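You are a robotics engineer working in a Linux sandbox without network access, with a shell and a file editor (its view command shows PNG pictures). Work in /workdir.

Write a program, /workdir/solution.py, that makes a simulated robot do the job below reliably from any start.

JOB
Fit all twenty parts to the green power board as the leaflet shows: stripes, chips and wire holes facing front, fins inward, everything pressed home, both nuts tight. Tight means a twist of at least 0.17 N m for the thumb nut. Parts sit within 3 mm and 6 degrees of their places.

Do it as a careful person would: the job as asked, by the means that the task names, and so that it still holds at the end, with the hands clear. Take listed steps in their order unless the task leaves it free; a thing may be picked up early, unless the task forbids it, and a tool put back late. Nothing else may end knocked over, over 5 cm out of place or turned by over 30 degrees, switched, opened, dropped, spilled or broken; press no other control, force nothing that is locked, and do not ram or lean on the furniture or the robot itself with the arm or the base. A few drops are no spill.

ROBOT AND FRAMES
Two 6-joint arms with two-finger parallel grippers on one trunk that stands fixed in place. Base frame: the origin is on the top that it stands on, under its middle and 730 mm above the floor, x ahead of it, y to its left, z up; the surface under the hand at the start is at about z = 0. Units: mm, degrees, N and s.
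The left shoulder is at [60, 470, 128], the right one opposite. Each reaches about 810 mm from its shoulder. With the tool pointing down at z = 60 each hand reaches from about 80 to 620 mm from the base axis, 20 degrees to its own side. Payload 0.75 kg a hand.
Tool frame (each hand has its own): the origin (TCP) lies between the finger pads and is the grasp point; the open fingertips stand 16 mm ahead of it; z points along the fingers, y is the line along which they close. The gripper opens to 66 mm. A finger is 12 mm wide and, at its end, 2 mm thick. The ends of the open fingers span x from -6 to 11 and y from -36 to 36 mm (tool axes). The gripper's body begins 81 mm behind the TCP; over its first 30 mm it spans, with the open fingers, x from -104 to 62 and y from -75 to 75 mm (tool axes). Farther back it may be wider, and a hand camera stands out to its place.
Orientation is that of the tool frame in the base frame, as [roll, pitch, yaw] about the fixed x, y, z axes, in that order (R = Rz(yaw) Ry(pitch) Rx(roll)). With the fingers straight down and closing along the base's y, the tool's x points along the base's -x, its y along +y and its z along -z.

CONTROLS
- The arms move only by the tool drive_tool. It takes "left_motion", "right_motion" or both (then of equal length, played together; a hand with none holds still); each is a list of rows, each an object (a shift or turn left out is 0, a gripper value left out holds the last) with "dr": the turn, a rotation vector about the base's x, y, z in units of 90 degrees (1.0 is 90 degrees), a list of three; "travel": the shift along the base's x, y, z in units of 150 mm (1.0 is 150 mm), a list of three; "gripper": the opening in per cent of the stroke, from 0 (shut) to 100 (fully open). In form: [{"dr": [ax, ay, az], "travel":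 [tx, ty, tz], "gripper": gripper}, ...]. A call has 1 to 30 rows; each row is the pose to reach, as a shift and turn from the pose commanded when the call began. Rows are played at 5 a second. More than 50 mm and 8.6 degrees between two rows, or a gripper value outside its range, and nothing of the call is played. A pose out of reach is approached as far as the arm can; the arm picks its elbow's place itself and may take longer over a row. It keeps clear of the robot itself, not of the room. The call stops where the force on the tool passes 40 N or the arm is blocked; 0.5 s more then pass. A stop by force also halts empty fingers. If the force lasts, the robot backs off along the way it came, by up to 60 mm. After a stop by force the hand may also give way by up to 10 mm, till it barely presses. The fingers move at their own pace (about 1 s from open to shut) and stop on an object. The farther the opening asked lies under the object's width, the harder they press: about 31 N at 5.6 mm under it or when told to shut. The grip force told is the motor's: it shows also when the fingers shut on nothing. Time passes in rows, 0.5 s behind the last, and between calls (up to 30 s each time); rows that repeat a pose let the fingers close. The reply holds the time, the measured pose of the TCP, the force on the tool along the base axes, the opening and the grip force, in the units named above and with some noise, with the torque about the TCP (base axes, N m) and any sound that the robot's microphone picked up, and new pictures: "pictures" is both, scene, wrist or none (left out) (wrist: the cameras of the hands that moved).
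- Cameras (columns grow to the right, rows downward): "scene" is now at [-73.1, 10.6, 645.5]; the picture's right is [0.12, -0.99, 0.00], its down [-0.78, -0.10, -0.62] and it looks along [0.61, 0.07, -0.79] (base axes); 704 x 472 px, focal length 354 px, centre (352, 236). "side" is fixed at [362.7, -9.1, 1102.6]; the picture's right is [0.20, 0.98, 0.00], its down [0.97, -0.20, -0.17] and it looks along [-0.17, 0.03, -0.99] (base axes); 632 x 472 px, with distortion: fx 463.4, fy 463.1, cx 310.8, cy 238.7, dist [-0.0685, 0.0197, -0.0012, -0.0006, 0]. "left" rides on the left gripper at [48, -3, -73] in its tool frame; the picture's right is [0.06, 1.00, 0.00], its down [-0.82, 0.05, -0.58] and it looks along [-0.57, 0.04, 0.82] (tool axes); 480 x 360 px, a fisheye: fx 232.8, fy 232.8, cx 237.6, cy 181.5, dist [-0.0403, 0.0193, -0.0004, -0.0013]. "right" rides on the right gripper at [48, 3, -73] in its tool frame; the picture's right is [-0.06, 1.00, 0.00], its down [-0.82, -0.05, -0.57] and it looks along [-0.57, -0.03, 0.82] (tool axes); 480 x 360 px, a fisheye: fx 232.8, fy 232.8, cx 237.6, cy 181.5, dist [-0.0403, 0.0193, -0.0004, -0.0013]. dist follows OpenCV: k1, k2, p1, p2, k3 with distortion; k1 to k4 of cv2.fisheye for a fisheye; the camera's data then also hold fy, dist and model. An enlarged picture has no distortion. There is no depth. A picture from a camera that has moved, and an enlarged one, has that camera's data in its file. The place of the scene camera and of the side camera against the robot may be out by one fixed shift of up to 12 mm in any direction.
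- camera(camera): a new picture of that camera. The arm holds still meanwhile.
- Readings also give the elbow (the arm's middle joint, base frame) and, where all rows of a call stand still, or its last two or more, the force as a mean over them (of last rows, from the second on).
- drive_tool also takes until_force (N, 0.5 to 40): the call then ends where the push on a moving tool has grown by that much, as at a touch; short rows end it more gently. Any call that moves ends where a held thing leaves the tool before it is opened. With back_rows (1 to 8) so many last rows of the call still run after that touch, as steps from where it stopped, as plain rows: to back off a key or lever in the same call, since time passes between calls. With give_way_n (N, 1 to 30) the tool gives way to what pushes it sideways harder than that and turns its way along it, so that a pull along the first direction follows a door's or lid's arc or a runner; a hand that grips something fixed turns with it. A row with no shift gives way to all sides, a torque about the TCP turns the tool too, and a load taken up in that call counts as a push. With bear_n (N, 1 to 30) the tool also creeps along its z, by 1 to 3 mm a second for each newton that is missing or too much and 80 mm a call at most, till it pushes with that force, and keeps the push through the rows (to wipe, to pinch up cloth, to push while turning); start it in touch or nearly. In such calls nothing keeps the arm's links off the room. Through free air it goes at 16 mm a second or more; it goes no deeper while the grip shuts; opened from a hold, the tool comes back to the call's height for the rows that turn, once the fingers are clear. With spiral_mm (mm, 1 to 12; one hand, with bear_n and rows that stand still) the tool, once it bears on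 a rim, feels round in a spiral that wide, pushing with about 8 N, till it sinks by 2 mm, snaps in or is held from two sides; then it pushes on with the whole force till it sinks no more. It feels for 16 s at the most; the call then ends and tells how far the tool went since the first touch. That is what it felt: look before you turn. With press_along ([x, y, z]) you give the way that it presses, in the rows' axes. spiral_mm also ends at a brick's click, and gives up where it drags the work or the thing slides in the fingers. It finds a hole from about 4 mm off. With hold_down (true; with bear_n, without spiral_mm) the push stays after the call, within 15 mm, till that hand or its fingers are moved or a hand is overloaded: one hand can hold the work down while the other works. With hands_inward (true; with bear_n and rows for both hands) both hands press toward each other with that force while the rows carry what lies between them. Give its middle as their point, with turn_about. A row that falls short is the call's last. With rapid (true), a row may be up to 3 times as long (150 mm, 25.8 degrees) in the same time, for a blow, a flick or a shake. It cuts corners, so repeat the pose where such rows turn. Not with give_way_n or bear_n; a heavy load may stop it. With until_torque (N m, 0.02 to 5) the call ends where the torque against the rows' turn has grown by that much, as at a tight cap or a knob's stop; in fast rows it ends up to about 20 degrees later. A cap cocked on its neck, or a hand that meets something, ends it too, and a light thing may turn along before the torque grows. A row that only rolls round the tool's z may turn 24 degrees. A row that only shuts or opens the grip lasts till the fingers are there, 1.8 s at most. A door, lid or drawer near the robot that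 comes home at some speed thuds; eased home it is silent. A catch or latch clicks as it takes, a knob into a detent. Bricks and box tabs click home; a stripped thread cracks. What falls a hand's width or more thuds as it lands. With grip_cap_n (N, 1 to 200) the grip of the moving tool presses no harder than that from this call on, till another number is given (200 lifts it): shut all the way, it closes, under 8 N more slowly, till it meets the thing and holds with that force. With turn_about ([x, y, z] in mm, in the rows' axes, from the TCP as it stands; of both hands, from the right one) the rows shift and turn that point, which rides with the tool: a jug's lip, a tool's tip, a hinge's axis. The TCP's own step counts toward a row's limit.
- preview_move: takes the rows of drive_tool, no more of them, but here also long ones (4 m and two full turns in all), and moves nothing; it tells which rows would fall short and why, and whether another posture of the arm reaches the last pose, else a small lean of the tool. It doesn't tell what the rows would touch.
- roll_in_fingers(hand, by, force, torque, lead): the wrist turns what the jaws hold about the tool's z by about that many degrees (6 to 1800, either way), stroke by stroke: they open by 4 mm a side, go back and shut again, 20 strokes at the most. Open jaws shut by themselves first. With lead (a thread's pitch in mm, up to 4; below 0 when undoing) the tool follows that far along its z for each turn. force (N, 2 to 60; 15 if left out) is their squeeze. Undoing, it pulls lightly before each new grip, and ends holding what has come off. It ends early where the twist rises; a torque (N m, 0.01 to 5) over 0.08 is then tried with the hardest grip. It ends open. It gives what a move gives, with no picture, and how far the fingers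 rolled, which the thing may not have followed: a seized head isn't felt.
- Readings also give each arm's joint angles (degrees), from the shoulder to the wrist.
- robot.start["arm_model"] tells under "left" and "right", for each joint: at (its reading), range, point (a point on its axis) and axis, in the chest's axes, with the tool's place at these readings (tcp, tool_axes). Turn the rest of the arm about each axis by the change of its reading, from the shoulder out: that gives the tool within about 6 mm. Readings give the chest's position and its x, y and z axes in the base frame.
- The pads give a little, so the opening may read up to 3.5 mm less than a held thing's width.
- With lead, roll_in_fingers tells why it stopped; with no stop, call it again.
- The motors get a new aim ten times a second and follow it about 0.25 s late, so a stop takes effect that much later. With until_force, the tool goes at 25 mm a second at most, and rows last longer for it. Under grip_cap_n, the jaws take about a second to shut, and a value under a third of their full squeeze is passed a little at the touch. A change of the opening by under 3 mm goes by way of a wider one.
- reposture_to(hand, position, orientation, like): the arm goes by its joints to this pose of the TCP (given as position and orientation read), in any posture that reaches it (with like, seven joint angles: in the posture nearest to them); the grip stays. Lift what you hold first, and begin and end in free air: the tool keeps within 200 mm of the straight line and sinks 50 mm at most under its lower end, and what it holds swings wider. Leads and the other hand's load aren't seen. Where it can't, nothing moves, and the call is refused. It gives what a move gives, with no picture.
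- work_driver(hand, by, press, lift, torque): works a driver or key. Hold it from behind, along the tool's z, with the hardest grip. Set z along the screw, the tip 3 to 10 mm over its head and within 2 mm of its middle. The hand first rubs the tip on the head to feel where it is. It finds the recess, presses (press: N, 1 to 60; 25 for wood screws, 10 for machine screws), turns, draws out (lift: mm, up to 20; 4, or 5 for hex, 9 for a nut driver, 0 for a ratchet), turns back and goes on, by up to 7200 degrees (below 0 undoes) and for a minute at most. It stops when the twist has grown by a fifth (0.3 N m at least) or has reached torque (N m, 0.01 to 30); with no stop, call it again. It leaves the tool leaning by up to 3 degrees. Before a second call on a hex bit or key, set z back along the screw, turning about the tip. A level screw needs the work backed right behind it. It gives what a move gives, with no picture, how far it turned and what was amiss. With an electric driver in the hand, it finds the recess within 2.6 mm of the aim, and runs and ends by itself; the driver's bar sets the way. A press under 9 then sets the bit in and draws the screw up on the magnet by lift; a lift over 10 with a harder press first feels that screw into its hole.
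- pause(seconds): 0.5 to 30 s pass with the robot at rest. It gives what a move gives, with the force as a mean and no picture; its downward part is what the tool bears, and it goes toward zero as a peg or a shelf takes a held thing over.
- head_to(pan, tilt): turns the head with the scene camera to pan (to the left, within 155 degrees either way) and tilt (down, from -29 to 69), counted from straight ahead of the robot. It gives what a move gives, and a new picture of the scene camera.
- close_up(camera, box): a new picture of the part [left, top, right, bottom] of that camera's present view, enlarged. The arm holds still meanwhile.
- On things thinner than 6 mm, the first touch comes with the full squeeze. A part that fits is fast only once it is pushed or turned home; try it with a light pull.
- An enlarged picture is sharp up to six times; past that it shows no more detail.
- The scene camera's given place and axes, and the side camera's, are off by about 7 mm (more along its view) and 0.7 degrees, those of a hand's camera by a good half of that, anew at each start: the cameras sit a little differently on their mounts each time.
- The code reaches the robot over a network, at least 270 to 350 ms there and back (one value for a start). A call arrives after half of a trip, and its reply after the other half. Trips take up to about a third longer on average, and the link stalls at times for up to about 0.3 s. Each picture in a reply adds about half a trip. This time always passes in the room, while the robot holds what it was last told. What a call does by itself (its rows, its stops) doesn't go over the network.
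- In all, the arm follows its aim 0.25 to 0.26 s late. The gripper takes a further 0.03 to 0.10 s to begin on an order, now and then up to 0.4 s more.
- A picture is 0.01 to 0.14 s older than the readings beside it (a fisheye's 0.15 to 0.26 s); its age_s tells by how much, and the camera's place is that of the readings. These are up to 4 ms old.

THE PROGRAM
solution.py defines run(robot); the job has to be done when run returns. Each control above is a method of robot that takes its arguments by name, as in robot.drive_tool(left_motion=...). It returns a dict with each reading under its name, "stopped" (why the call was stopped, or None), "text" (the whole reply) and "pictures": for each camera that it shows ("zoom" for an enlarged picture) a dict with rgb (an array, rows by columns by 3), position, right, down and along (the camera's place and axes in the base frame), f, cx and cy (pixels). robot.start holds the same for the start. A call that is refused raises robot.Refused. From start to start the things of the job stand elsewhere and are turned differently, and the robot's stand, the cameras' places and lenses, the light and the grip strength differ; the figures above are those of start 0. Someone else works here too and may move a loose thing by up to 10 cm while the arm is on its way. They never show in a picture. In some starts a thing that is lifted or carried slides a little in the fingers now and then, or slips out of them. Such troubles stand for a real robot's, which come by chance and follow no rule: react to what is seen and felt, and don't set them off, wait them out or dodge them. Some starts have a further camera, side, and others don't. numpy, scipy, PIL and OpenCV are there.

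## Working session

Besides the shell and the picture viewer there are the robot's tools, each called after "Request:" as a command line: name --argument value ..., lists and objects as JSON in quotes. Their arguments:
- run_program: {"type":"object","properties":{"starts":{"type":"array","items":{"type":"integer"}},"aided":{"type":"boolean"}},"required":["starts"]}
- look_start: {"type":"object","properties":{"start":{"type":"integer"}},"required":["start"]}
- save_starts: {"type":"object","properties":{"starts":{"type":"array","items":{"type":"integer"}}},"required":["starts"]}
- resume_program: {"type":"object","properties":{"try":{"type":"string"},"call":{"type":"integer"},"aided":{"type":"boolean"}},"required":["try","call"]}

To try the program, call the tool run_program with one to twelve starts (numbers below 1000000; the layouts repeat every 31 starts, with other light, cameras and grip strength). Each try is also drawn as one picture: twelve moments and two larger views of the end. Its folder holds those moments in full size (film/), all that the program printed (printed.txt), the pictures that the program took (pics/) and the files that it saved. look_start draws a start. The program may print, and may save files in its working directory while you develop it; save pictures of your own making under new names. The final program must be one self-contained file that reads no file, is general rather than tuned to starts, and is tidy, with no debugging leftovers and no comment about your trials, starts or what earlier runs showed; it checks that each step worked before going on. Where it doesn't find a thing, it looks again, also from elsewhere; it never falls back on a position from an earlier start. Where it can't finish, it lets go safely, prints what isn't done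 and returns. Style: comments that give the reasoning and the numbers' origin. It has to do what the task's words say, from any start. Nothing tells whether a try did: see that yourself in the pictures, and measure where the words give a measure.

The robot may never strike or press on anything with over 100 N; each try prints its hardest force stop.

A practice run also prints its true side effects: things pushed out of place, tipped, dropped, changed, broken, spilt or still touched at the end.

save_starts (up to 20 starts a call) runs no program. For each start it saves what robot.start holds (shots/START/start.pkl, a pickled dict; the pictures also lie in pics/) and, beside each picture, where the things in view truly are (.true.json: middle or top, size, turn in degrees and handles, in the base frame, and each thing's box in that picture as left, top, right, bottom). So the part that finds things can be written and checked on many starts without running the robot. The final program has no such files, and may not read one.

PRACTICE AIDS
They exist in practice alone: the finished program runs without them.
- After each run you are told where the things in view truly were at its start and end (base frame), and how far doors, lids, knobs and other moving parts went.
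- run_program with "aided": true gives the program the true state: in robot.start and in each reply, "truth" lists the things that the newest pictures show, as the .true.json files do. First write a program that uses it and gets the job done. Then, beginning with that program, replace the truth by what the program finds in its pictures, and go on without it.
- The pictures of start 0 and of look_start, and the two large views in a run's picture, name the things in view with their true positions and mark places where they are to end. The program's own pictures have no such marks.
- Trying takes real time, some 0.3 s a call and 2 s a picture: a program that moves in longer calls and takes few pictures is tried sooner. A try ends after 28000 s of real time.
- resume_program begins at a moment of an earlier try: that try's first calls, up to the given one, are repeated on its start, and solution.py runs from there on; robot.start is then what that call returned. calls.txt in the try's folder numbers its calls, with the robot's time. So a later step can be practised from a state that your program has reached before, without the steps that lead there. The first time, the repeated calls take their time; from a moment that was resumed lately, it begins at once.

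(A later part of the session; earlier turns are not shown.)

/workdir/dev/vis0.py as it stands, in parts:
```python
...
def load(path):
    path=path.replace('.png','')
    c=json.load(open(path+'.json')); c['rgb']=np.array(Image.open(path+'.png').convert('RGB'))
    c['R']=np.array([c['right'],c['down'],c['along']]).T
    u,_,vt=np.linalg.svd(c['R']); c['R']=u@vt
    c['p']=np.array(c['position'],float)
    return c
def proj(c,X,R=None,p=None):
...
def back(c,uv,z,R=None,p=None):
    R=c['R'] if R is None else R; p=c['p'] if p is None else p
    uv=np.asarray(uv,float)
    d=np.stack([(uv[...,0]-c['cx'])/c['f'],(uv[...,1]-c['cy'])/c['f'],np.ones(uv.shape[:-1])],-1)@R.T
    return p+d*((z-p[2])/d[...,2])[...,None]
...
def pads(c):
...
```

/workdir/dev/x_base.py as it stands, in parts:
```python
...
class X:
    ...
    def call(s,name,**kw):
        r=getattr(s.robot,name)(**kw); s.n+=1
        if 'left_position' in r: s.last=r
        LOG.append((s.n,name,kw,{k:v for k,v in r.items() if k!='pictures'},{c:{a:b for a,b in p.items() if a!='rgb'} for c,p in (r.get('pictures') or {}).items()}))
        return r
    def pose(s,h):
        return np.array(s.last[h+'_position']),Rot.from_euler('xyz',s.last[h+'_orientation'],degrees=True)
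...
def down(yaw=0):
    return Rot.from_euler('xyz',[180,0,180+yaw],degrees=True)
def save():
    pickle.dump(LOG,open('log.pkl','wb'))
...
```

View /workdir/tmp/a.png

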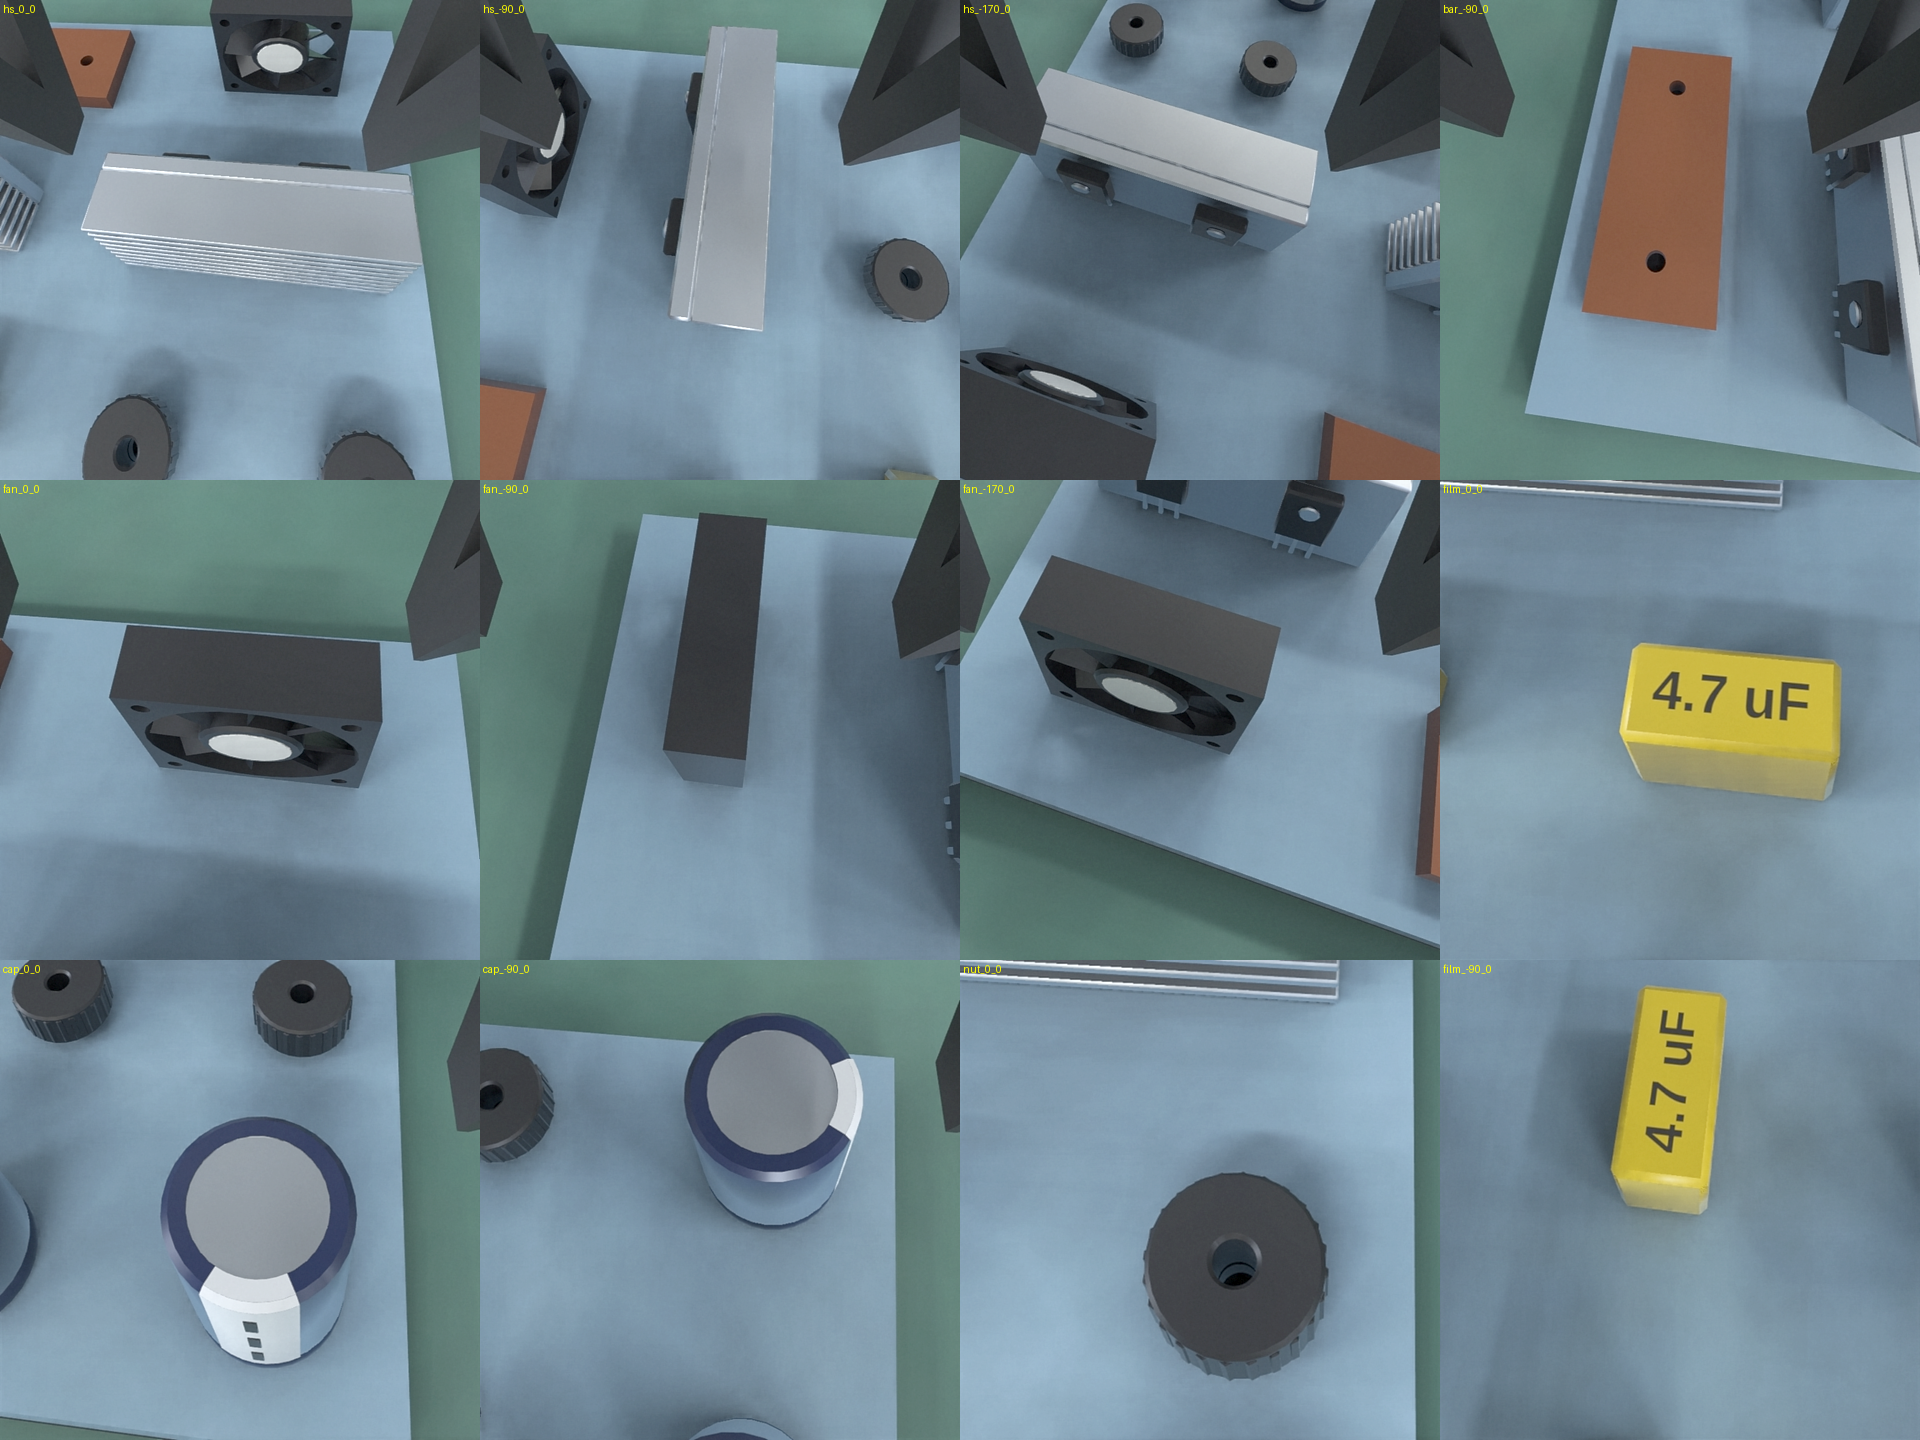

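```bash
cd /workdir; cat > tmp/t3.py <<'EOF'
import sys; sys.path.insert(0,'dev')
from vis0 import *
import glob,pickle
np.set_printoptions(precision=1,suppress=True,linewidth=170,floatmode='fixed')
PADS=[(-70+a,y) for y in (115,73,31,-11) for a in(-5,5)]+[(-22,y+a) for y in(100,42) for a in(-13.5,13.5)]+[(-12+a,-16+b) for a in(-10,10) for b in(-8,8)]+[(x,60+a) for x in(26,74) for a in(-36,36)]+[(62+a,-36+b) for a in(-17,17) for b in(-15,15)]+[(74,-97),(74,-121),(34,-98),(22,-98),(28,-120)]
B=np.array([329,22.5,22]); W=np.c_[PADS,np.zeros(len(PADS))]+B
L=pickle.load(open('runs/006_start2/log.pkl','rb'))
cmds=[l[2]['left_motion'][-1] for i,l in enumerate(L) if l[1]=='drive_tool' and i+1<len(L) and L[i+1][1]=='close_up']
for f,cm in zip(sorted(glob.glob('runs/006_start2/b*.png')),cmds):
    c=load(f); P=pads(c)[:,:2]; G=back(c,P,22)
    best=(0,)
    for a in np.arange(-8,8,1.):
        Rz=Rot.from_euler('z',a,degrees=True).as_matrix(); m=G.mean(0); G2=(G-m)@Rz.T+m
        for g in G2:
            for w in W:
                d=w-g
                if np.linalg.norm(d)>28: continue
                D=np.linalg.norm((G2+d)[:,None]-W[None],axis=2); s=np.exp(-D.min(1)**2/12).sum()
                if s>best[0]: best=(s,D)
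    D=best[1]; ok=D.min(1)<4.5; idx=D.argmin(1)
    def res(x): return (proj(c,W[idx[ok]],Rot.from_rotvec(x[3:]).as_matrix()@c['R'],c['p']+x[:3])-P[ok]).ravel()
    r=least_squares(res,np.zeros(6),loss='cauchy',f_scale=.5); x=r.x
    tcp=np.array(c['read']['left_position']); D=Rot.from_rotvec(x[3:]); true=c['p']+x[:3]+D.apply(tcp-c['p'])
    Rr=Rot.from_euler('xyz',c['read']['left_orientation'],degrees=True)*Rot.from_euler('xyz',[180,0,180],degrees=True).inv()
    print(f[-7:-4],np.array(cm['travel'])*150,np.array(cm['dr'])*90,'rd',tcp,Rr.as_rotvec(degrees=True),'err',true-tcp,np.degrees(x[3:]),ok.sum(),'%.2f'%np.median(np.abs(r.fun)))
EOF
python3 tmp/t3.py | sed 's/  */ /g'
```

```text
001 [ 12.1 -200.0 -54.1] [0.2 0.3 0.0] rd [319.8 102.9 144.0] [ 0.3 0.1 -0.0] err [20.7 2.6 6.2] [ 2.6 -1.4 -2.7] 9 0.02
002 [ 0.2 -2.9 6.0] [-0.3 -0.1 0.0] rd [321.1 100.1 149.2] [ 0.3 0.1 -0.0] err [20.8 2.7 6.2] [ 2.6 -1.4 -2.7] 10 0.02
003 [-11.1 -0.1 -69.2] [-0.3 -0.1 0.0] rd [311.9 97.8 85.9] [-0.4 -0.3 -0.1] err [20.5 2.9 6.3] [ 2.5 -1.4 -3.1] 8 0.01
004 [-1.9 2.2 -5.9] [0.4 0.3 0.1] rd [309.2 100.4 77.9] [-0.2 -0.1 -0.1] err [20.7 3.0 6.2] [ 2.4 -1.4 -3.2] 6 0.01
005 [ 0.8 -0.4 2.1] [0.2 0.1 0.1] rd [307.2 102.0 77.3] [0.3 0.4 0.4] err [20.6 3.0 6.4] [ 2.4 -1.4 -3.2] 6 0.01
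006 [1.0 0.0 0.0] [0.0 0.0 0.0] rd [307.4 101.8 77.2] [0.3 0.4 0.4] err [20.7 3.0 6.2] [ 2.4 -1.3 -3.2] 6 0.01
007 [1.0 0.0 0.0] [0.0 0.0 0.0] rd [308.2 101.5 77.0] [0.4 0.5 0.4] err [20.7 2.8 6.2] [ 2.4 -1.3 -3.2] 6 0.01
008 [1.0 0.0 0.0] [0.0 0.0 0.0] rd [308.6 101.2 77.2] [0.3 0.4 0.4] err [20.6 2.9 6.3] [ 2.4 -1.4 -3.2] 6 0.01
009 [1.0 0.0 0.0] [0.0 0.0 0.0] rd [309.1 101.4 76.9] [0.4 0.5 0.5] err [20.6 2.9 6.4] [ 2.4 -1.5 -3.2] 6 0.01
010 [1.0 0.0 0.0] [0.0 0.0 0.0] rd [310.9 101.4 77.1] [0.4 0.5 0.5] err [20.7 2.5 6.4] [ 2.4 -1.4 -3.2] 6 0.01
011 [1.0 0.0 0.0] [0.0 0.0 0.0] rd [311.4 101.3 77.1] [0.4 0.5 0.5] err [20.7 2.8 6.4] [ 2.4 -1.4 -3.2] 6 0.01
012 [-1.0 0.0 0.0] [0.0 0.0 0.0] rd [311.7 101.1 77.2] [0.4 0.5 0.5] err [20.7 2.8 6.4] [ 2.4 -1.4 -3.2] 6 0.01
013 [-1.0 0.0 0.0] [0.0 0.0 0.0] rd [311.8 101.2 77.0] [0.4 0.5 0.5] err [20.8 2.8 6.4] [ 2.4 -1.3 -3.2] 6 0.01
014 [-1.0 0.0 0.0] [0.0 0.0 0.0] rd [311.8 101.3 76.8] [0.5 0.5 0.5] err [20.9 2.8 6.2] [ 2.4 -1.2 -3.2] 6 0.01
015 [-1.0 0.0 0.0] [0.0 0.0 0.0] rd [311.3 101.1 76.6] [0.5 0.5 0.5] err [21.0 2.8 6.0] [ 2.4 -1.1 -3.2] 6 0.01
016 [-1.0 0.0 0.0] [0.0 0.0 0.0] rd [310.0 100.8 76.2] [0.6 0.6 0.4] err [20.8 2.8 6.2] [ 2.4 -1.3 -3.2] 6 0.01
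017 [-1.0 0.0 0.0] [0.0 0.0 0.0] rd [308.9 100.7 75.7] [0.7 0.6 0.4] err [20.8 2.7 6.0] [ 2.4 -1.3 -3.2] 6 0.01
018 [-1.0 0.0 0.0] [0.0 0.0 0.0] rd [308.6 100.9 75.4] [0.7 0.6 0.4] err [20.8 2.7 6.0] [ 2.4 -1.3 -3.2] 6 0.02
019 [-1.0 0.0 0.0] [0.0 0.0 0.0] rd [307.3 100.8 74.9] [0.8 0.7 0.4] err [20.9 2.8 6.1] [ 2.4 -1.2 -3.2] 6 0.01
020 [-1.0 0.0 0.0] [0.0 0.0 0.0] rd [306.0 101.1 73.9] [0.9 0.8 0.4] err [20.8 2.8 6.2] [ 2.4 -1.3 -3.2] 6 0.00
021 [-1.0 0.0 0.0] [0.0 0.0 0.0] rd [305.5 101.2 73.0] [0.9 0.7 0.4] err [20.9 2.8 6.2] [ 2.4 -1.3 -3.2] 6 0.01
022 [1.0 0.0 0.0] [0.0 0.0 0.0] rd [304.9 102.1 71.6] [1.0 0.8 0.4] err [20.7 2.8 6.5] [ 2.4 -1.3 -3.2] 6 0.01
023 [1.0 0.0 0.0] [0.0 0.0 0.0] rd [304.8 102.2 71.5] [1.1 0.8 0.4] err [20.9 2.7 6.4] [ 2.4 -1.3 -3.2] 6 0.01
024 [1.0 0.0 0.0] [0.0 0.0 0.0] rd [304.8 102.2 71.6] [1.0 0.8 0.4] err [20.7 2.8 6.5] [ 2.4 -1.3 -3.2] 6 0.01
025 [1.0 0.0 0.0] [0.0 0.0 0.0] rd [305.2 102.1 71.9] [1.0 0.8 0.4] err [20.7 2.7 6.5] [ 2.4 -1.4 -3.2] 6 0.01
026 [0.0 1.0 0.0] [0.0 0.0 0.0] rd [305.6 102.0 72.2] [1.0 0.8 0.5] err [20.6 2.9 6.3] [ 2.3 -1.4 -3.2] 6 0.01
027 [0.0 1.0 0.0] [0.0 0.0 0.0] rd [306.1 102.3 72.3] [0.9 0.8 0.5] err [20.6 2.8 6.4] [ 2.4 -1.4 -3.2] 6 0.01
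028 [0.0 1.0 0.0] [0.0 0.0 0.0] rd [306.6 102.8 72.3] [0.9 0.8 0.5] err [20.6 2.8 6.7] [ 2.4 -1.5 -3.2] 6 0.01
029 [0.0 1.0 0.0] [0.0 0.0 0.0] rd [306.2 103.5 71.7] [1.0 0.8 0.5] err [20.7 3.0 6.4] [ 2.4 -1.3 -3.2] 6 0.01
030 [0.0 1.0 0.0] [0.0 0.0 0.0] rd [306.5 104.9 70.9] [1.2 0.9 0.5] err [20.8 2.8 6.3] [ 2.4 -1.3 -3.2] 6 0.01
031 [0.0 1.0 0.0] [0.0 0.0 0.0] rd [307.3 105.6 70.6] [1.2 1.0 0.5] err [20.7 2.7 6.2] [ 2.4 -1.4 -3.3] 5 0.01
032 [ 0.0 -1.0 0.0] [0.0 0.0 0.0] rd [307.2 105.9 70.5] [1.2 1.0 0.5] err [21.1 2.7 5.9] [ 2.3 -1.1 -3.3] 5 0.01
033 [ 0.0 -1.0 0.0] [0.0 0.0 0.0] rd [307.2 105.9 70.6] [1.2 1.0 0.5] err [21.1 2.7 5.9] [ 2.3 -1.1 -3.3] 5 0.00
034 [ 0.0 -1.0 0.0] [0.0 0.0 0.0] rd [307.3 105.7 70.9] [1.2 0.9 0.5] err [20.9 2.6 6.1] [ 2.4 -1.3 -3.3] 5 0.03
035 [ 0.0 -1.0 0.0] [0.0 0.0 0.0] rd [307.5 105.1 71.7] [1.1 0.8 0.5] err [20.9 3.0 6.3] [ 2.4 -1.3 -3.3] 6 0.01
036 [ 0.0 -1.0 0.0] [0.0 0.0 0.0] rd [306.8 104.1 72.1] [1.0 0.8 0.4] err [20.7 3.0 6.4] [ 2.4 -1.4 -3.2] 6 0.01
037 [ 0.0 -1.0 0.0] [0.0 0.0 0.0] rd [307.2 103.0 73.4] [0.8 0.7 0.4] err [20.8 2.8 6.6] [ 2.4 -1.4 -3.2] 6 0.01
038 [ 0.0 -1.0 0.0] [0.0 0.0 0.0] rd [307.3 102.5 73.8] [0.8 0.6 0.4] err [21.0 2.7 6.4] [ 2.4 -1.2 -3.2] 6 0.01
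039 [ 0.0 -1.0 0.0] [0.0 0.0 0.0] rd [307.2 101.8 74.0] [0.7 0.6 0.4] err [20.7 2.8 6.1] [ 2.4 -1.3 -3.2] 6 0.01
040 [ 0.0 -1.0 0.0] [0.0 0.0 0.0] rd [306.9 100.5 75.1] [0.6 0.5 0.4] err [20.5 2.9 6.5] [ 2.4 -1.4 -3.2] 6 0.01
041 [ 0.0 -1.0 0.0] [0.0 0.0 0.0] rd [306.9 100.0 75.4] [0.6 0.5 0.4] err [20.8 2.8 6.1] [ 2.4 -1.2 -3.2] 6 0.01
042 [0.0 1.0 0.0] [0.0 0.0 0.0] rd [307.0 99.5 75.3] [0.6 0.5 0.4] err [20.7 2.9 6.3] [ 2.4 -1.4 -3.2] 6 0.02
043 [0.0 1.0 0.0] [0.0 0.0 0.0] rd [307.1 99.2 75.4] [0.5 0.5 0.4] err [20.8 2.8 6.1] [ 2.4 -1.2 -3.2] 6 0.01
044 [0.0 1.0 0.0] [0.0 0.0 0.0] rd [307.1 99.3 75.4] [0.6 0.5 0.4] err [20.6 2.9 6.3] [ 2.4 -1.4 -3.2] 6 0.02
045 [0.0 1.0 0.0] [0.0 0.0 0.0] rd [307.3 99.6 75.2] [0.6 0.5 0.5] err [20.7 2.8 6.3] [ 2.4 -1.4 -3.2] 6 0.01
046 [0.0 0.0 1.0] [0.0 0.0 0.0] rd [307.2 100.0 74.9] [0.6 0.6 0.5] err [20.8 2.8 6.3] [ 2.4 -1.3 -3.2] 6 0.01
047 [0.0 0.0 1.0] [0.0 0.0 0.0] rd [307.2 100.5 75.0] [0.7 0.6 0.5] err [20.7 2.7 6.4] [ 2.4 -1.4 -3.2] 6 0.01
048 [0.0 0.0 1.0] [0.0 0.0 0.0] rd [306.9 101.3 75.2] [0.9 0.7 0.5] err [20.7 2.9 6.4] [ 2.4 -1.4 -3.2] 6 0.01
049 [0.0 0.0 1.0] [0.0 0.0 0.0] rd [306.9 101.4 75.4] [0.9 0.7 0.5] err [20.8 2.9 6.3] [ 2.4 -1.3 -3.2] 6 0.02
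050 [0.0 0.0 1.0] [0.0 0.0 0.0] rd [306.7 101.8 75.7] [1.0 0.8 0.5] err [20.5 2.6 6.3] [ 2.4 -1.5 -3.2] 6 0.01
051 [0.0 0.0 1.0] [0.0 0.0 0.0] rd [306.3 102.0 75.9] [1.2 0.9 0.5] err [20.7 2.5 6.3] [ 2.4 -1.3 -3.2] 6 0.01
052 [ 0.0 0.0 -1.0] [0.0 0.0 0.0] rd [306.5 101.7 76.3] [1.1 0.9 0.5] err [20.7 2.5 6.4] [ 2.4 -1.4 -3.2] 6 0.01
053 [ 0.0 0.0 -1.0] [0.0 0.0 0.0] rd [306.6 101.6 76.4] [1.1 0.9 0.5] err [20.6 2.6 6.4] [ 2.4 -1.3 -3.2] 6 0.01
054 [ 0.0 0.0 -1.0] [0.0 0.0 0.0] rd [306.8 101.6 76.7] [1.0 0.8 0.5] err [20.6 2.7 6.3] [ 2.4 -1.4 -3.2] 6 0.01
055 [ 0.0 0.0 -1.0] [0.0 0.0 0.0] rd [307.1 101.2 76.6] [0.9 0.7 0.5] err [20.8 2.7 6.1] [ 2.4 -1.3 -3.2] 6 0.01
056 [ 0.0 0.0 -1.0] [0.0 0.0 0.0] rd [307.2 100.8 76.1] [0.8 0.7 0.5] err [20.8 2.9 6.0] [ 2.4 -1.2 -3.2] 6 0.01
057 [ 0.0 0.0 -1.0] [0.0 0.0 0.0] rd [307.2 101.0 75.8] [0.8 0.7 0.5] err [20.6 3.0 6.5] [ 2.4 -1.3 -3.2] 6 0.02
058 [ 0.0 0.0 -1.0] [0.0 0.0 0.0] rd [307.4 100.6 75.8] [0.7 0.6 0.5] err [20.8 2.9 6.3] [ 2.4 -1.2 -3.2] 6 0.02
059 [ 0.0 0.0 -1.0] [0.0 0.0 0.0] rd [307.7 100.3 75.3] [0.6 0.5 0.5] err [20.9 2.9 6.3] [ 2.4 -1.3 -3.2] 6 0.01
060 [ 0.0 0.0 -1.0] [0.0 0.0 0.0] rd [307.8 100.7 74.5] [0.6 0.5 0.5] err [20.6 3.0 6.5] [ 2.4 -1.5 -3.2] 6 0.02
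061 [ 0.0 0.0 -1.0] [0.0 0.0 0.0] rd [307.8 100.8 74.1] [0.6 0.5 0.5] err [20.4 2.8 6.6] [ 2.4 -1.4 -3.2] 6 0.02
062 [0.0 0.0 1.0] [0.0 0.0 0.0] rd [307.6 100.8 74.0] [0.6 0.5 0.5] err [20.3 2.8 6.6] [ 2.4 -1.4 -3.2] 6 0.01
063 [0.0 0.0 1.0] [0.0 0.0 0.0] rd [307.6 100.9 73.7] [0.6 0.5 0.5] err [20.6 2.8 6.2] [ 2.4 -1.2 -3.2] 6 0.01
064 [0.0 0.0 1.0] [0.0 0.0 0.0] rd [307.6 101.0 73.6] [0.6 0.5 0.5] err [20.4 2.8 6.5] [ 2.4 -1.4 -3.2] 6 0.01
065 [0.0 0.0 1.0] [0.0 0.0 0.0] rd [307.5 101.0 73.6] [0.7 0.6 0.5] err [20.7 2.8 6.2] [ 2.4 -1.2 -3.2] 6 0.02
066 [0.0 0.0 0.0] [0.7 0.0 0.0] rd [307.6 103.0 73.6] [1.2 0.5 0.4] err [20.6 2.8 6.5] [ 2.4 -1.4 -3.2] 6 0.01
067 [0.0 0.0 0.0] [0.7 0.0 0.0] rd [307.5 103.6 74.9] [1.6 0.6 0.4] err [20.8 2.6 6.2] [ 2.4 -1.2 -3.2] 6 0.01
068 [0.0 0.0 0.0] [0.7 0.0 0.0] rd [307.1 102.7 76.8] [2.4 0.4 0.4] err [21.0 2.6 6.3] [ 2.4 -1.2 -3.2] 6 0.01
069 [0.0 0.0 0.0] [-0.7 0.0 0.0] rd [307.2 102.3 77.0] [2.4 0.4 0.4] err [20.8 2.5 6.4] [ 2.4 -1.3 -3.2] 6 0.01
070 [0.0 0.0 0.0] [-0.7 0.0 0.0] rd [306.5 100.2 74.4] [1.4 0.6 0.4] err [20.6 2.7 6.5] [ 2.4 -1.4 -3.2] 6 0.02
071 [0.0 0.0 0.0] [-0.7 0.0 0.0] rd [307.2 100.0 73.3] [1.0 0.7 0.5] err [20.8 2.8 6.3] [ 2.4 -1.2 -3.2] 6 0.01
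072 [0.0 0.0 0.0] [-0.7 0.0 0.0] rd [307.0 100.6 69.4] [0.7 0.7 0.5] err [20.8 2.7 6.2] [ 2.4 -1.2 -3.3] 6 0.02
073 [0.0 0.0 0.0] [-0.7 0.0 0.0] rd [306.6 100.1 68.3] [0.2 0.9 0.1] err [20.2 3.0 6.5] [ 2.5 -1.6 -3.3] 6 0.01
074 [0.0 0.0 0.0] [0.7 0.0 0.0] rd [307.1 101.4 68.2] [0.4 1.0 0.1] err [20.6 2.7 6.1] [ 2.4 -1.3 -3.3] 6 0.02/workdir/dev/vis0.py:49: RuntimeWarning: invalid value encountered in scalar divide
  W=w*np.clip(top*.8-g,0,None); u,v=(W*xx).sum()/W.sum(),(W*yy).sum()/W.sum()
Traceback (most recent call last):
  File "/workdir/tmp/t3.py", line 10, in <module>
    c=load(f); P=pads(c)[:,:2]; G=back(c,P,22)
                 ~~~~^^^
  File "/workdir/dev/vis0.py", line 50, in pads
    if g[int(round(v)),int(round(u))]<.4*top: out.append((u+.5,v+.5,np.sqrt(a/np.pi),np.sqrt(A/np.pi)))
             ~~~~~^^^
ValueError: cannot convert float NaN to integer
```

```bash
cd /workdir; cat > dev/kin0.py <<'EOF'
import numpy as np
from scipy.spatial.transform import Rotation as Rot
J6=[0,1,3,4,5,6]
class Kin:
    def __init__(s,start,h):
        m=start['arm_model'][h]; o=np.array(start['chest position'])
        s.q0=np.radians(np.array(m['at'])[J6]); s.P=np.array(m['point'])[J6]+o; s.A=np.array(m['axis'])[J6]
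        s.A/=np.linalg.norm(s.A,axis=1)[:,None]
        s.p=np.array(m['tcp'])+o; s.R=Rot.from_matrix(np.array(m['tool_axes']).T).as_matrix()
    def fk(s,q):
        R=np.eye(3);t=np.zeros(3);ax=[];pt=[]
        for j in range(6):
            ax.append(R@s.A[j]);pt.append(R@s.P[j]+t)
            Q=Rot.from_rotvec(s.A[j]*(q[j]-s.q0[j])).as_matrix()
            t=t+R@(s.P[j]-Q@s.P[j]);R=R@Q
        p=R@s.p+t; ax=np.array(ax)
        return p,R@s.R,np.r_[np.cross(ax,p-np.array(pt)).T,ax.T]
    def ik(s,p,R,q):
        q=np.array(q,float)
        for _ in range(30):
            p0,R0,J=s.fk(q); e=np.r_[p-p0,Rot.from_matrix(R@R0.T).as_rotvec()]
            d=np.linalg.solve(J,e); q+=d*min(1,.3/np.abs(d).max())
            if np.abs(d).max()<1e-7: break
        return q
EOF
cat > tmp/t4.py <<'EOF'
import sys; sys.path.insert(0,'dev')
from kin0 import *
import pickle
import matplotlib
EOF
python3 tmp/t4.py; cat > dev/plot.py <<'EOF'
import numpy as np, cv2
COL=[(200,0,0),(0,0,220),(0,150,0),(200,120,0),(150,0,150),(0,150,150)]
def plots(panels,out,w=1400,h=170):
    im=np.full((h*len(panels),w,3),255,np.uint8)
    for k,(title,series) in enumerate(panels):
        series=[(np.arange(len(s)),np.asarray(s)) if not isinstance(s,tuple) else (np.asarray(s[0]),np.asarray(s[1])) for s in series]
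        lo=min(s[1].min() for s in series);hi=max(s[1].max() for s in series)+1e-9
        x0=min(s[0].min() for s in series);x1=max(s[0].max() for s in series)+1e-9
        Y=lambda v:int(k*h+h-8-(v-lo)/(hi-lo)*(h-22))
        st=10**np.floor(np.log10((hi-lo)/2)); st*=2 if (hi-lo)/st>8 else 1
        for g in np.arange(np.ceil(lo/st)*st,hi,st):
            cv2.line(im,(45,Y(g)),(w,Y(g)),(220,220,220)); cv2.putText(im,'%.3g'%(g if abs(g)>1e-9 else 0),(0,Y(g)+4),0,.38,(0,0,0))
        for i,(x,y) in enumerate(series):
            p=np.array([(int(50+(a-x0)/(x1-x0)*(w-60)),Y(b)) for a,b in zip(x,y)])
            cv2.polylines(im,[p],False,COL[i%6],1,cv2.LINE_AA)
            for q in p: cv2.circle(im,tuple(map(int,q)),2,COL[i%6],-1)
        cv2.putText(im,title,(55,k*h+12),0,.45,(0,0,0)); cv2.line(im,(0,k*h),(w,k*h),(0,0,0))
    cv2.imwrite(out,im[...,::-1])
EOF
cat > tmp/t4.py <<'EOF'
import sys; sys.path.insert(0,'dev')
from kin0 import *
from plot import plots
import pickle
np.set_printoptions(precision=2,suppress=True,linewidth=170,floatmode='fixed')
S=pickle.load(open('shots/2/start.pkl','rb')); h='left'; K=Kin(S,h)
L=pickle.load(open('runs/006_start2/log.pkl','rb'))
E=lambda r:Rot.from_euler('xyz',r[h+'_orientation'],degrees=True).as_matrix()
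pc=np.array(S[h+'_position']);Rc=E(S);QC=[];QM=[];TQ=[];QR=[]
for l in L:
    if l[1]!='drive_tool': continue
    row=l[2][h+'_motion'][-1]; pc=pc+np.array(row['travel'])*150; Rc=Rot.from_rotvec(np.array(row['dr'])*90,degrees=True).as_matrix()@Rc
    r=l[3]; q=np.radians(np.array(r[h+'_joint angles'])[J6]); QR.append(q)
    qm=K.ik(np.array(r[h+'_position']),E(r),q); QM.append(qm); QC.append(K.ik(pc,Rc,q))
    J=K.fk(qm)[2]; TQ.append(J.T@np.r_[np.array(r[h+'_force'])/1000,r[h+'_ft_torque']])
QC,QM,QR=map(np.degrees,(QC,QM,QR));TQ=np.array(TQ)
print((QM-QR).mean(0),(QM-QR).std(0))
s=slice(3,-10)
for j in range(6): print(j,np.polyfit((QC-QM)[s,j],TQ[s,j],1),np.percentile((QC-QM)[s,j],[0,10,90,100]))
plots([(f'joint {j} cmd(red) meas(blue)',[QC[s,j],QM[s,j]]) for j in range(6)],'tmp/a.png')
EOF
python3 tmp/t4.py
```

```text
[ 0.00 -0.00  0.00  0.00 -0.00 -0.00] [0.03 0.04 0.05 0.05 0.05 0.05]
0 [-0.83 -0.18] [-0.48 -0.36 -0.02  0.15]
1 [0.44 0.10] [-1.06 -0.51  0.56  0.72]
2 [-3.66 -3.46] [-1.89 -1.58 -0.54  0.02]
3 [-0.16  0.03] [-0.27  0.11  0.33  0.53]
4 [ 1.64 -0.62] [-0.19  0.09  0.81  1.17]
5 [-0.03 -0.01] [-0.90 -0.71 -0.04  0.34]Traceback (most recent call last):
  File "/workdir/tmp/t4.py", line 4, in <module>
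    import matplotlib
ModuleNotFoundError: No module named 'matplotlib'
```

View /workdir/tmp/a.png

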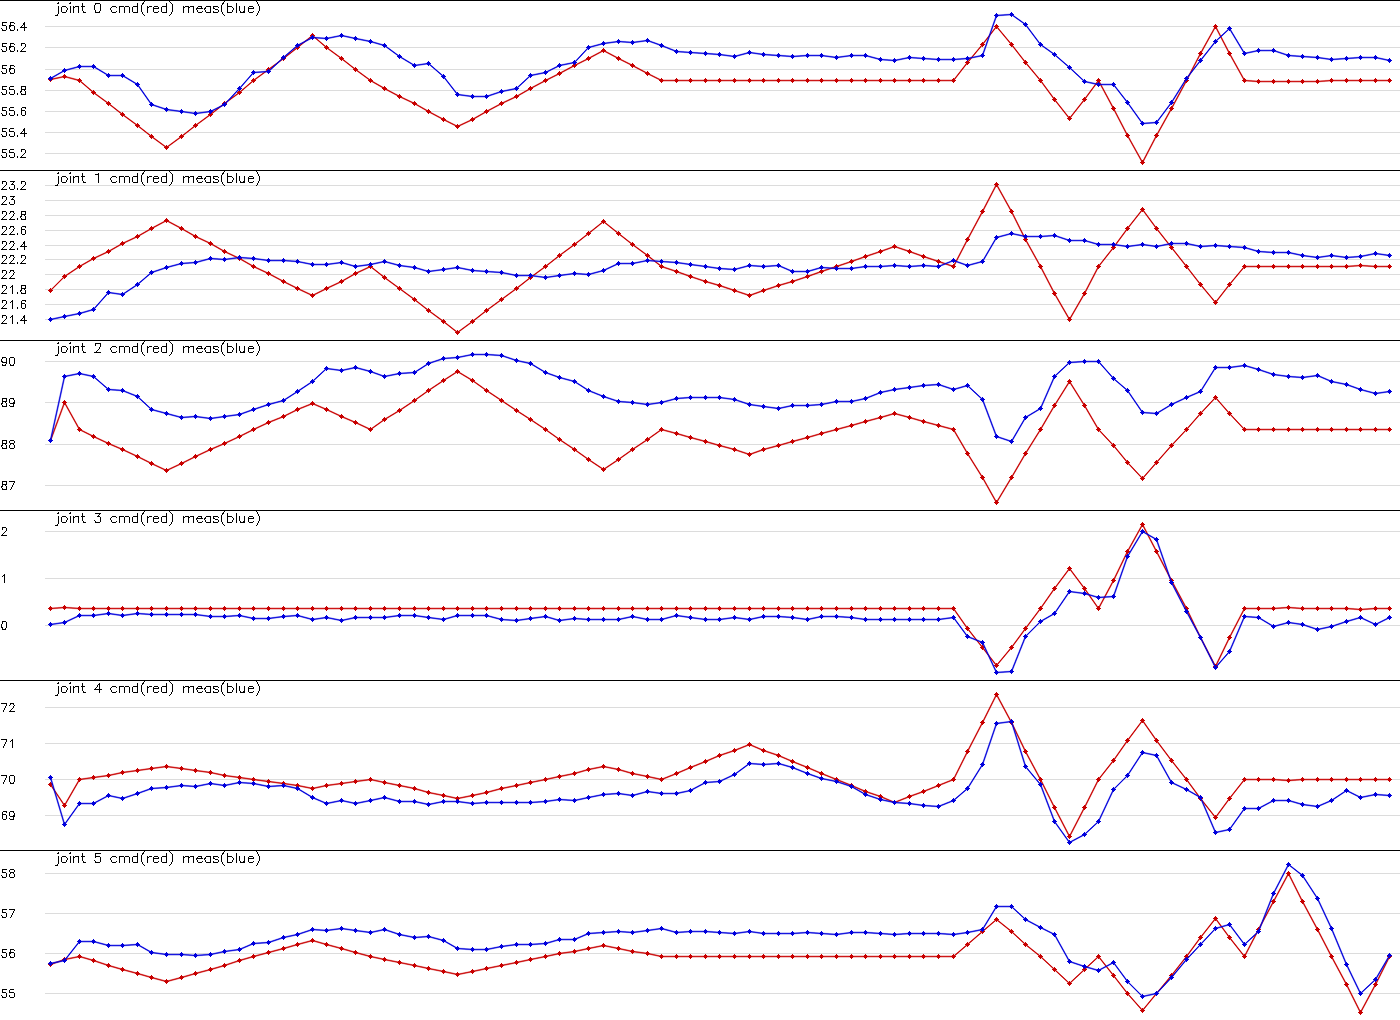

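```bash
cd /workdir; cat dev/x_base.py dev/kin0.py > solution.py; cat >> solution.py <<'EOF'
D=np.radians([.2,.7,.5,.35,.45,.35])
def run(robot):
    t0=time.time()
    x=X(robot); rng=np.random.default_rng(1); S=robot.start
    K={h:Kin(S,h) for h in('left','right')}
    C={h:(x.pose(h)[0],x.pose(h)[1].as_matrix()) for h in K}
    def rows(h,poses):
        p0,R0=C[h]; C[h]=poses[-1]
        return [{'travel':((p-p0)/150).tolist(),'dr':(Rot.from_matrix(R@R0.T).as_rotvec(degrees=True)/90).tolist()} for p,R in poses]
    def line(h,p,R,n):
        p0,R0=C[h]; w=Rot.from_matrix(R@R0.T).as_rotvec()
        return [(p0+(p-p0)*i/n,Rot.from_rotvec(w*i/n).as_matrix()@R0) for i in range(1,n+1)]
    T={'left':(np.array([330,170,150.]),down(0).as_matrix()),'right':(np.array([340,-130,130.]),down(0).as_matrix())}
    x.call('drive_tool',**{h+'_motion':rows(h,line(h,*T[h],14)) for h in K})
    Q={h:K[h].ik(*T[h],np.radians(np.array(x.last[h+'_joint angles'])[J6])) for h in K}
    def alt(a,rep=1): return [v*(-1)**i for i,v in enumerate(a) for _ in range(rep)]+[0]
    SCH={'none':[0,0,0],'A':alt(np.linspace(3,.8,10)),'B':alt(np.linspace(2,.8,12)),'C':alt(np.linspace(1.6,.7,6),2),'D':alt(np.linspace(4,1,6)),'E':alt(np.linspace(2.4,.6,20))}
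    sg=np.array([1,1,-1,1,1,1])
    for name,sch in SCH.items():
        E={h:[] for h in K};EP={h:[] for h in K}
        for k in range(9):
            mo={};QC={}
            for h in K:
                q=K[h].ik(T[h][0]+rng.uniform(-4,4,3),Rot.from_rotvec(rng.uniform(-1,1,3),degrees=True).as_matrix()@T[h][1],Q[h]); QC[h]=q
                mo[h+'_motion']=rows(h,[K[h].fk(q+a*D*sg)[:2] for a in [0]+list(sch)])
            r=x.call('drive_tool',**mo)
            for h in K:
                p,R=x.pose(h); E[h].append(np.degrees(K[h].ik(p,R.as_matrix(),QC[h])-QC[h])); EP[h].append(np.r_[p-C[h][0],Rot.from_matrix(R.as_matrix()@C[h][1].T).as_rotvec(degrees=True)])
        for h in K: print(name,h[0],'qmean',np.mean(E[h],0).round(2),'qsd',np.std(E[h],0).round(2),'psd',np.std(EP[h],0).round(2))
    save()
    print('real',time.time()-t0,t0)
EOF
```

```text
(no output)
```

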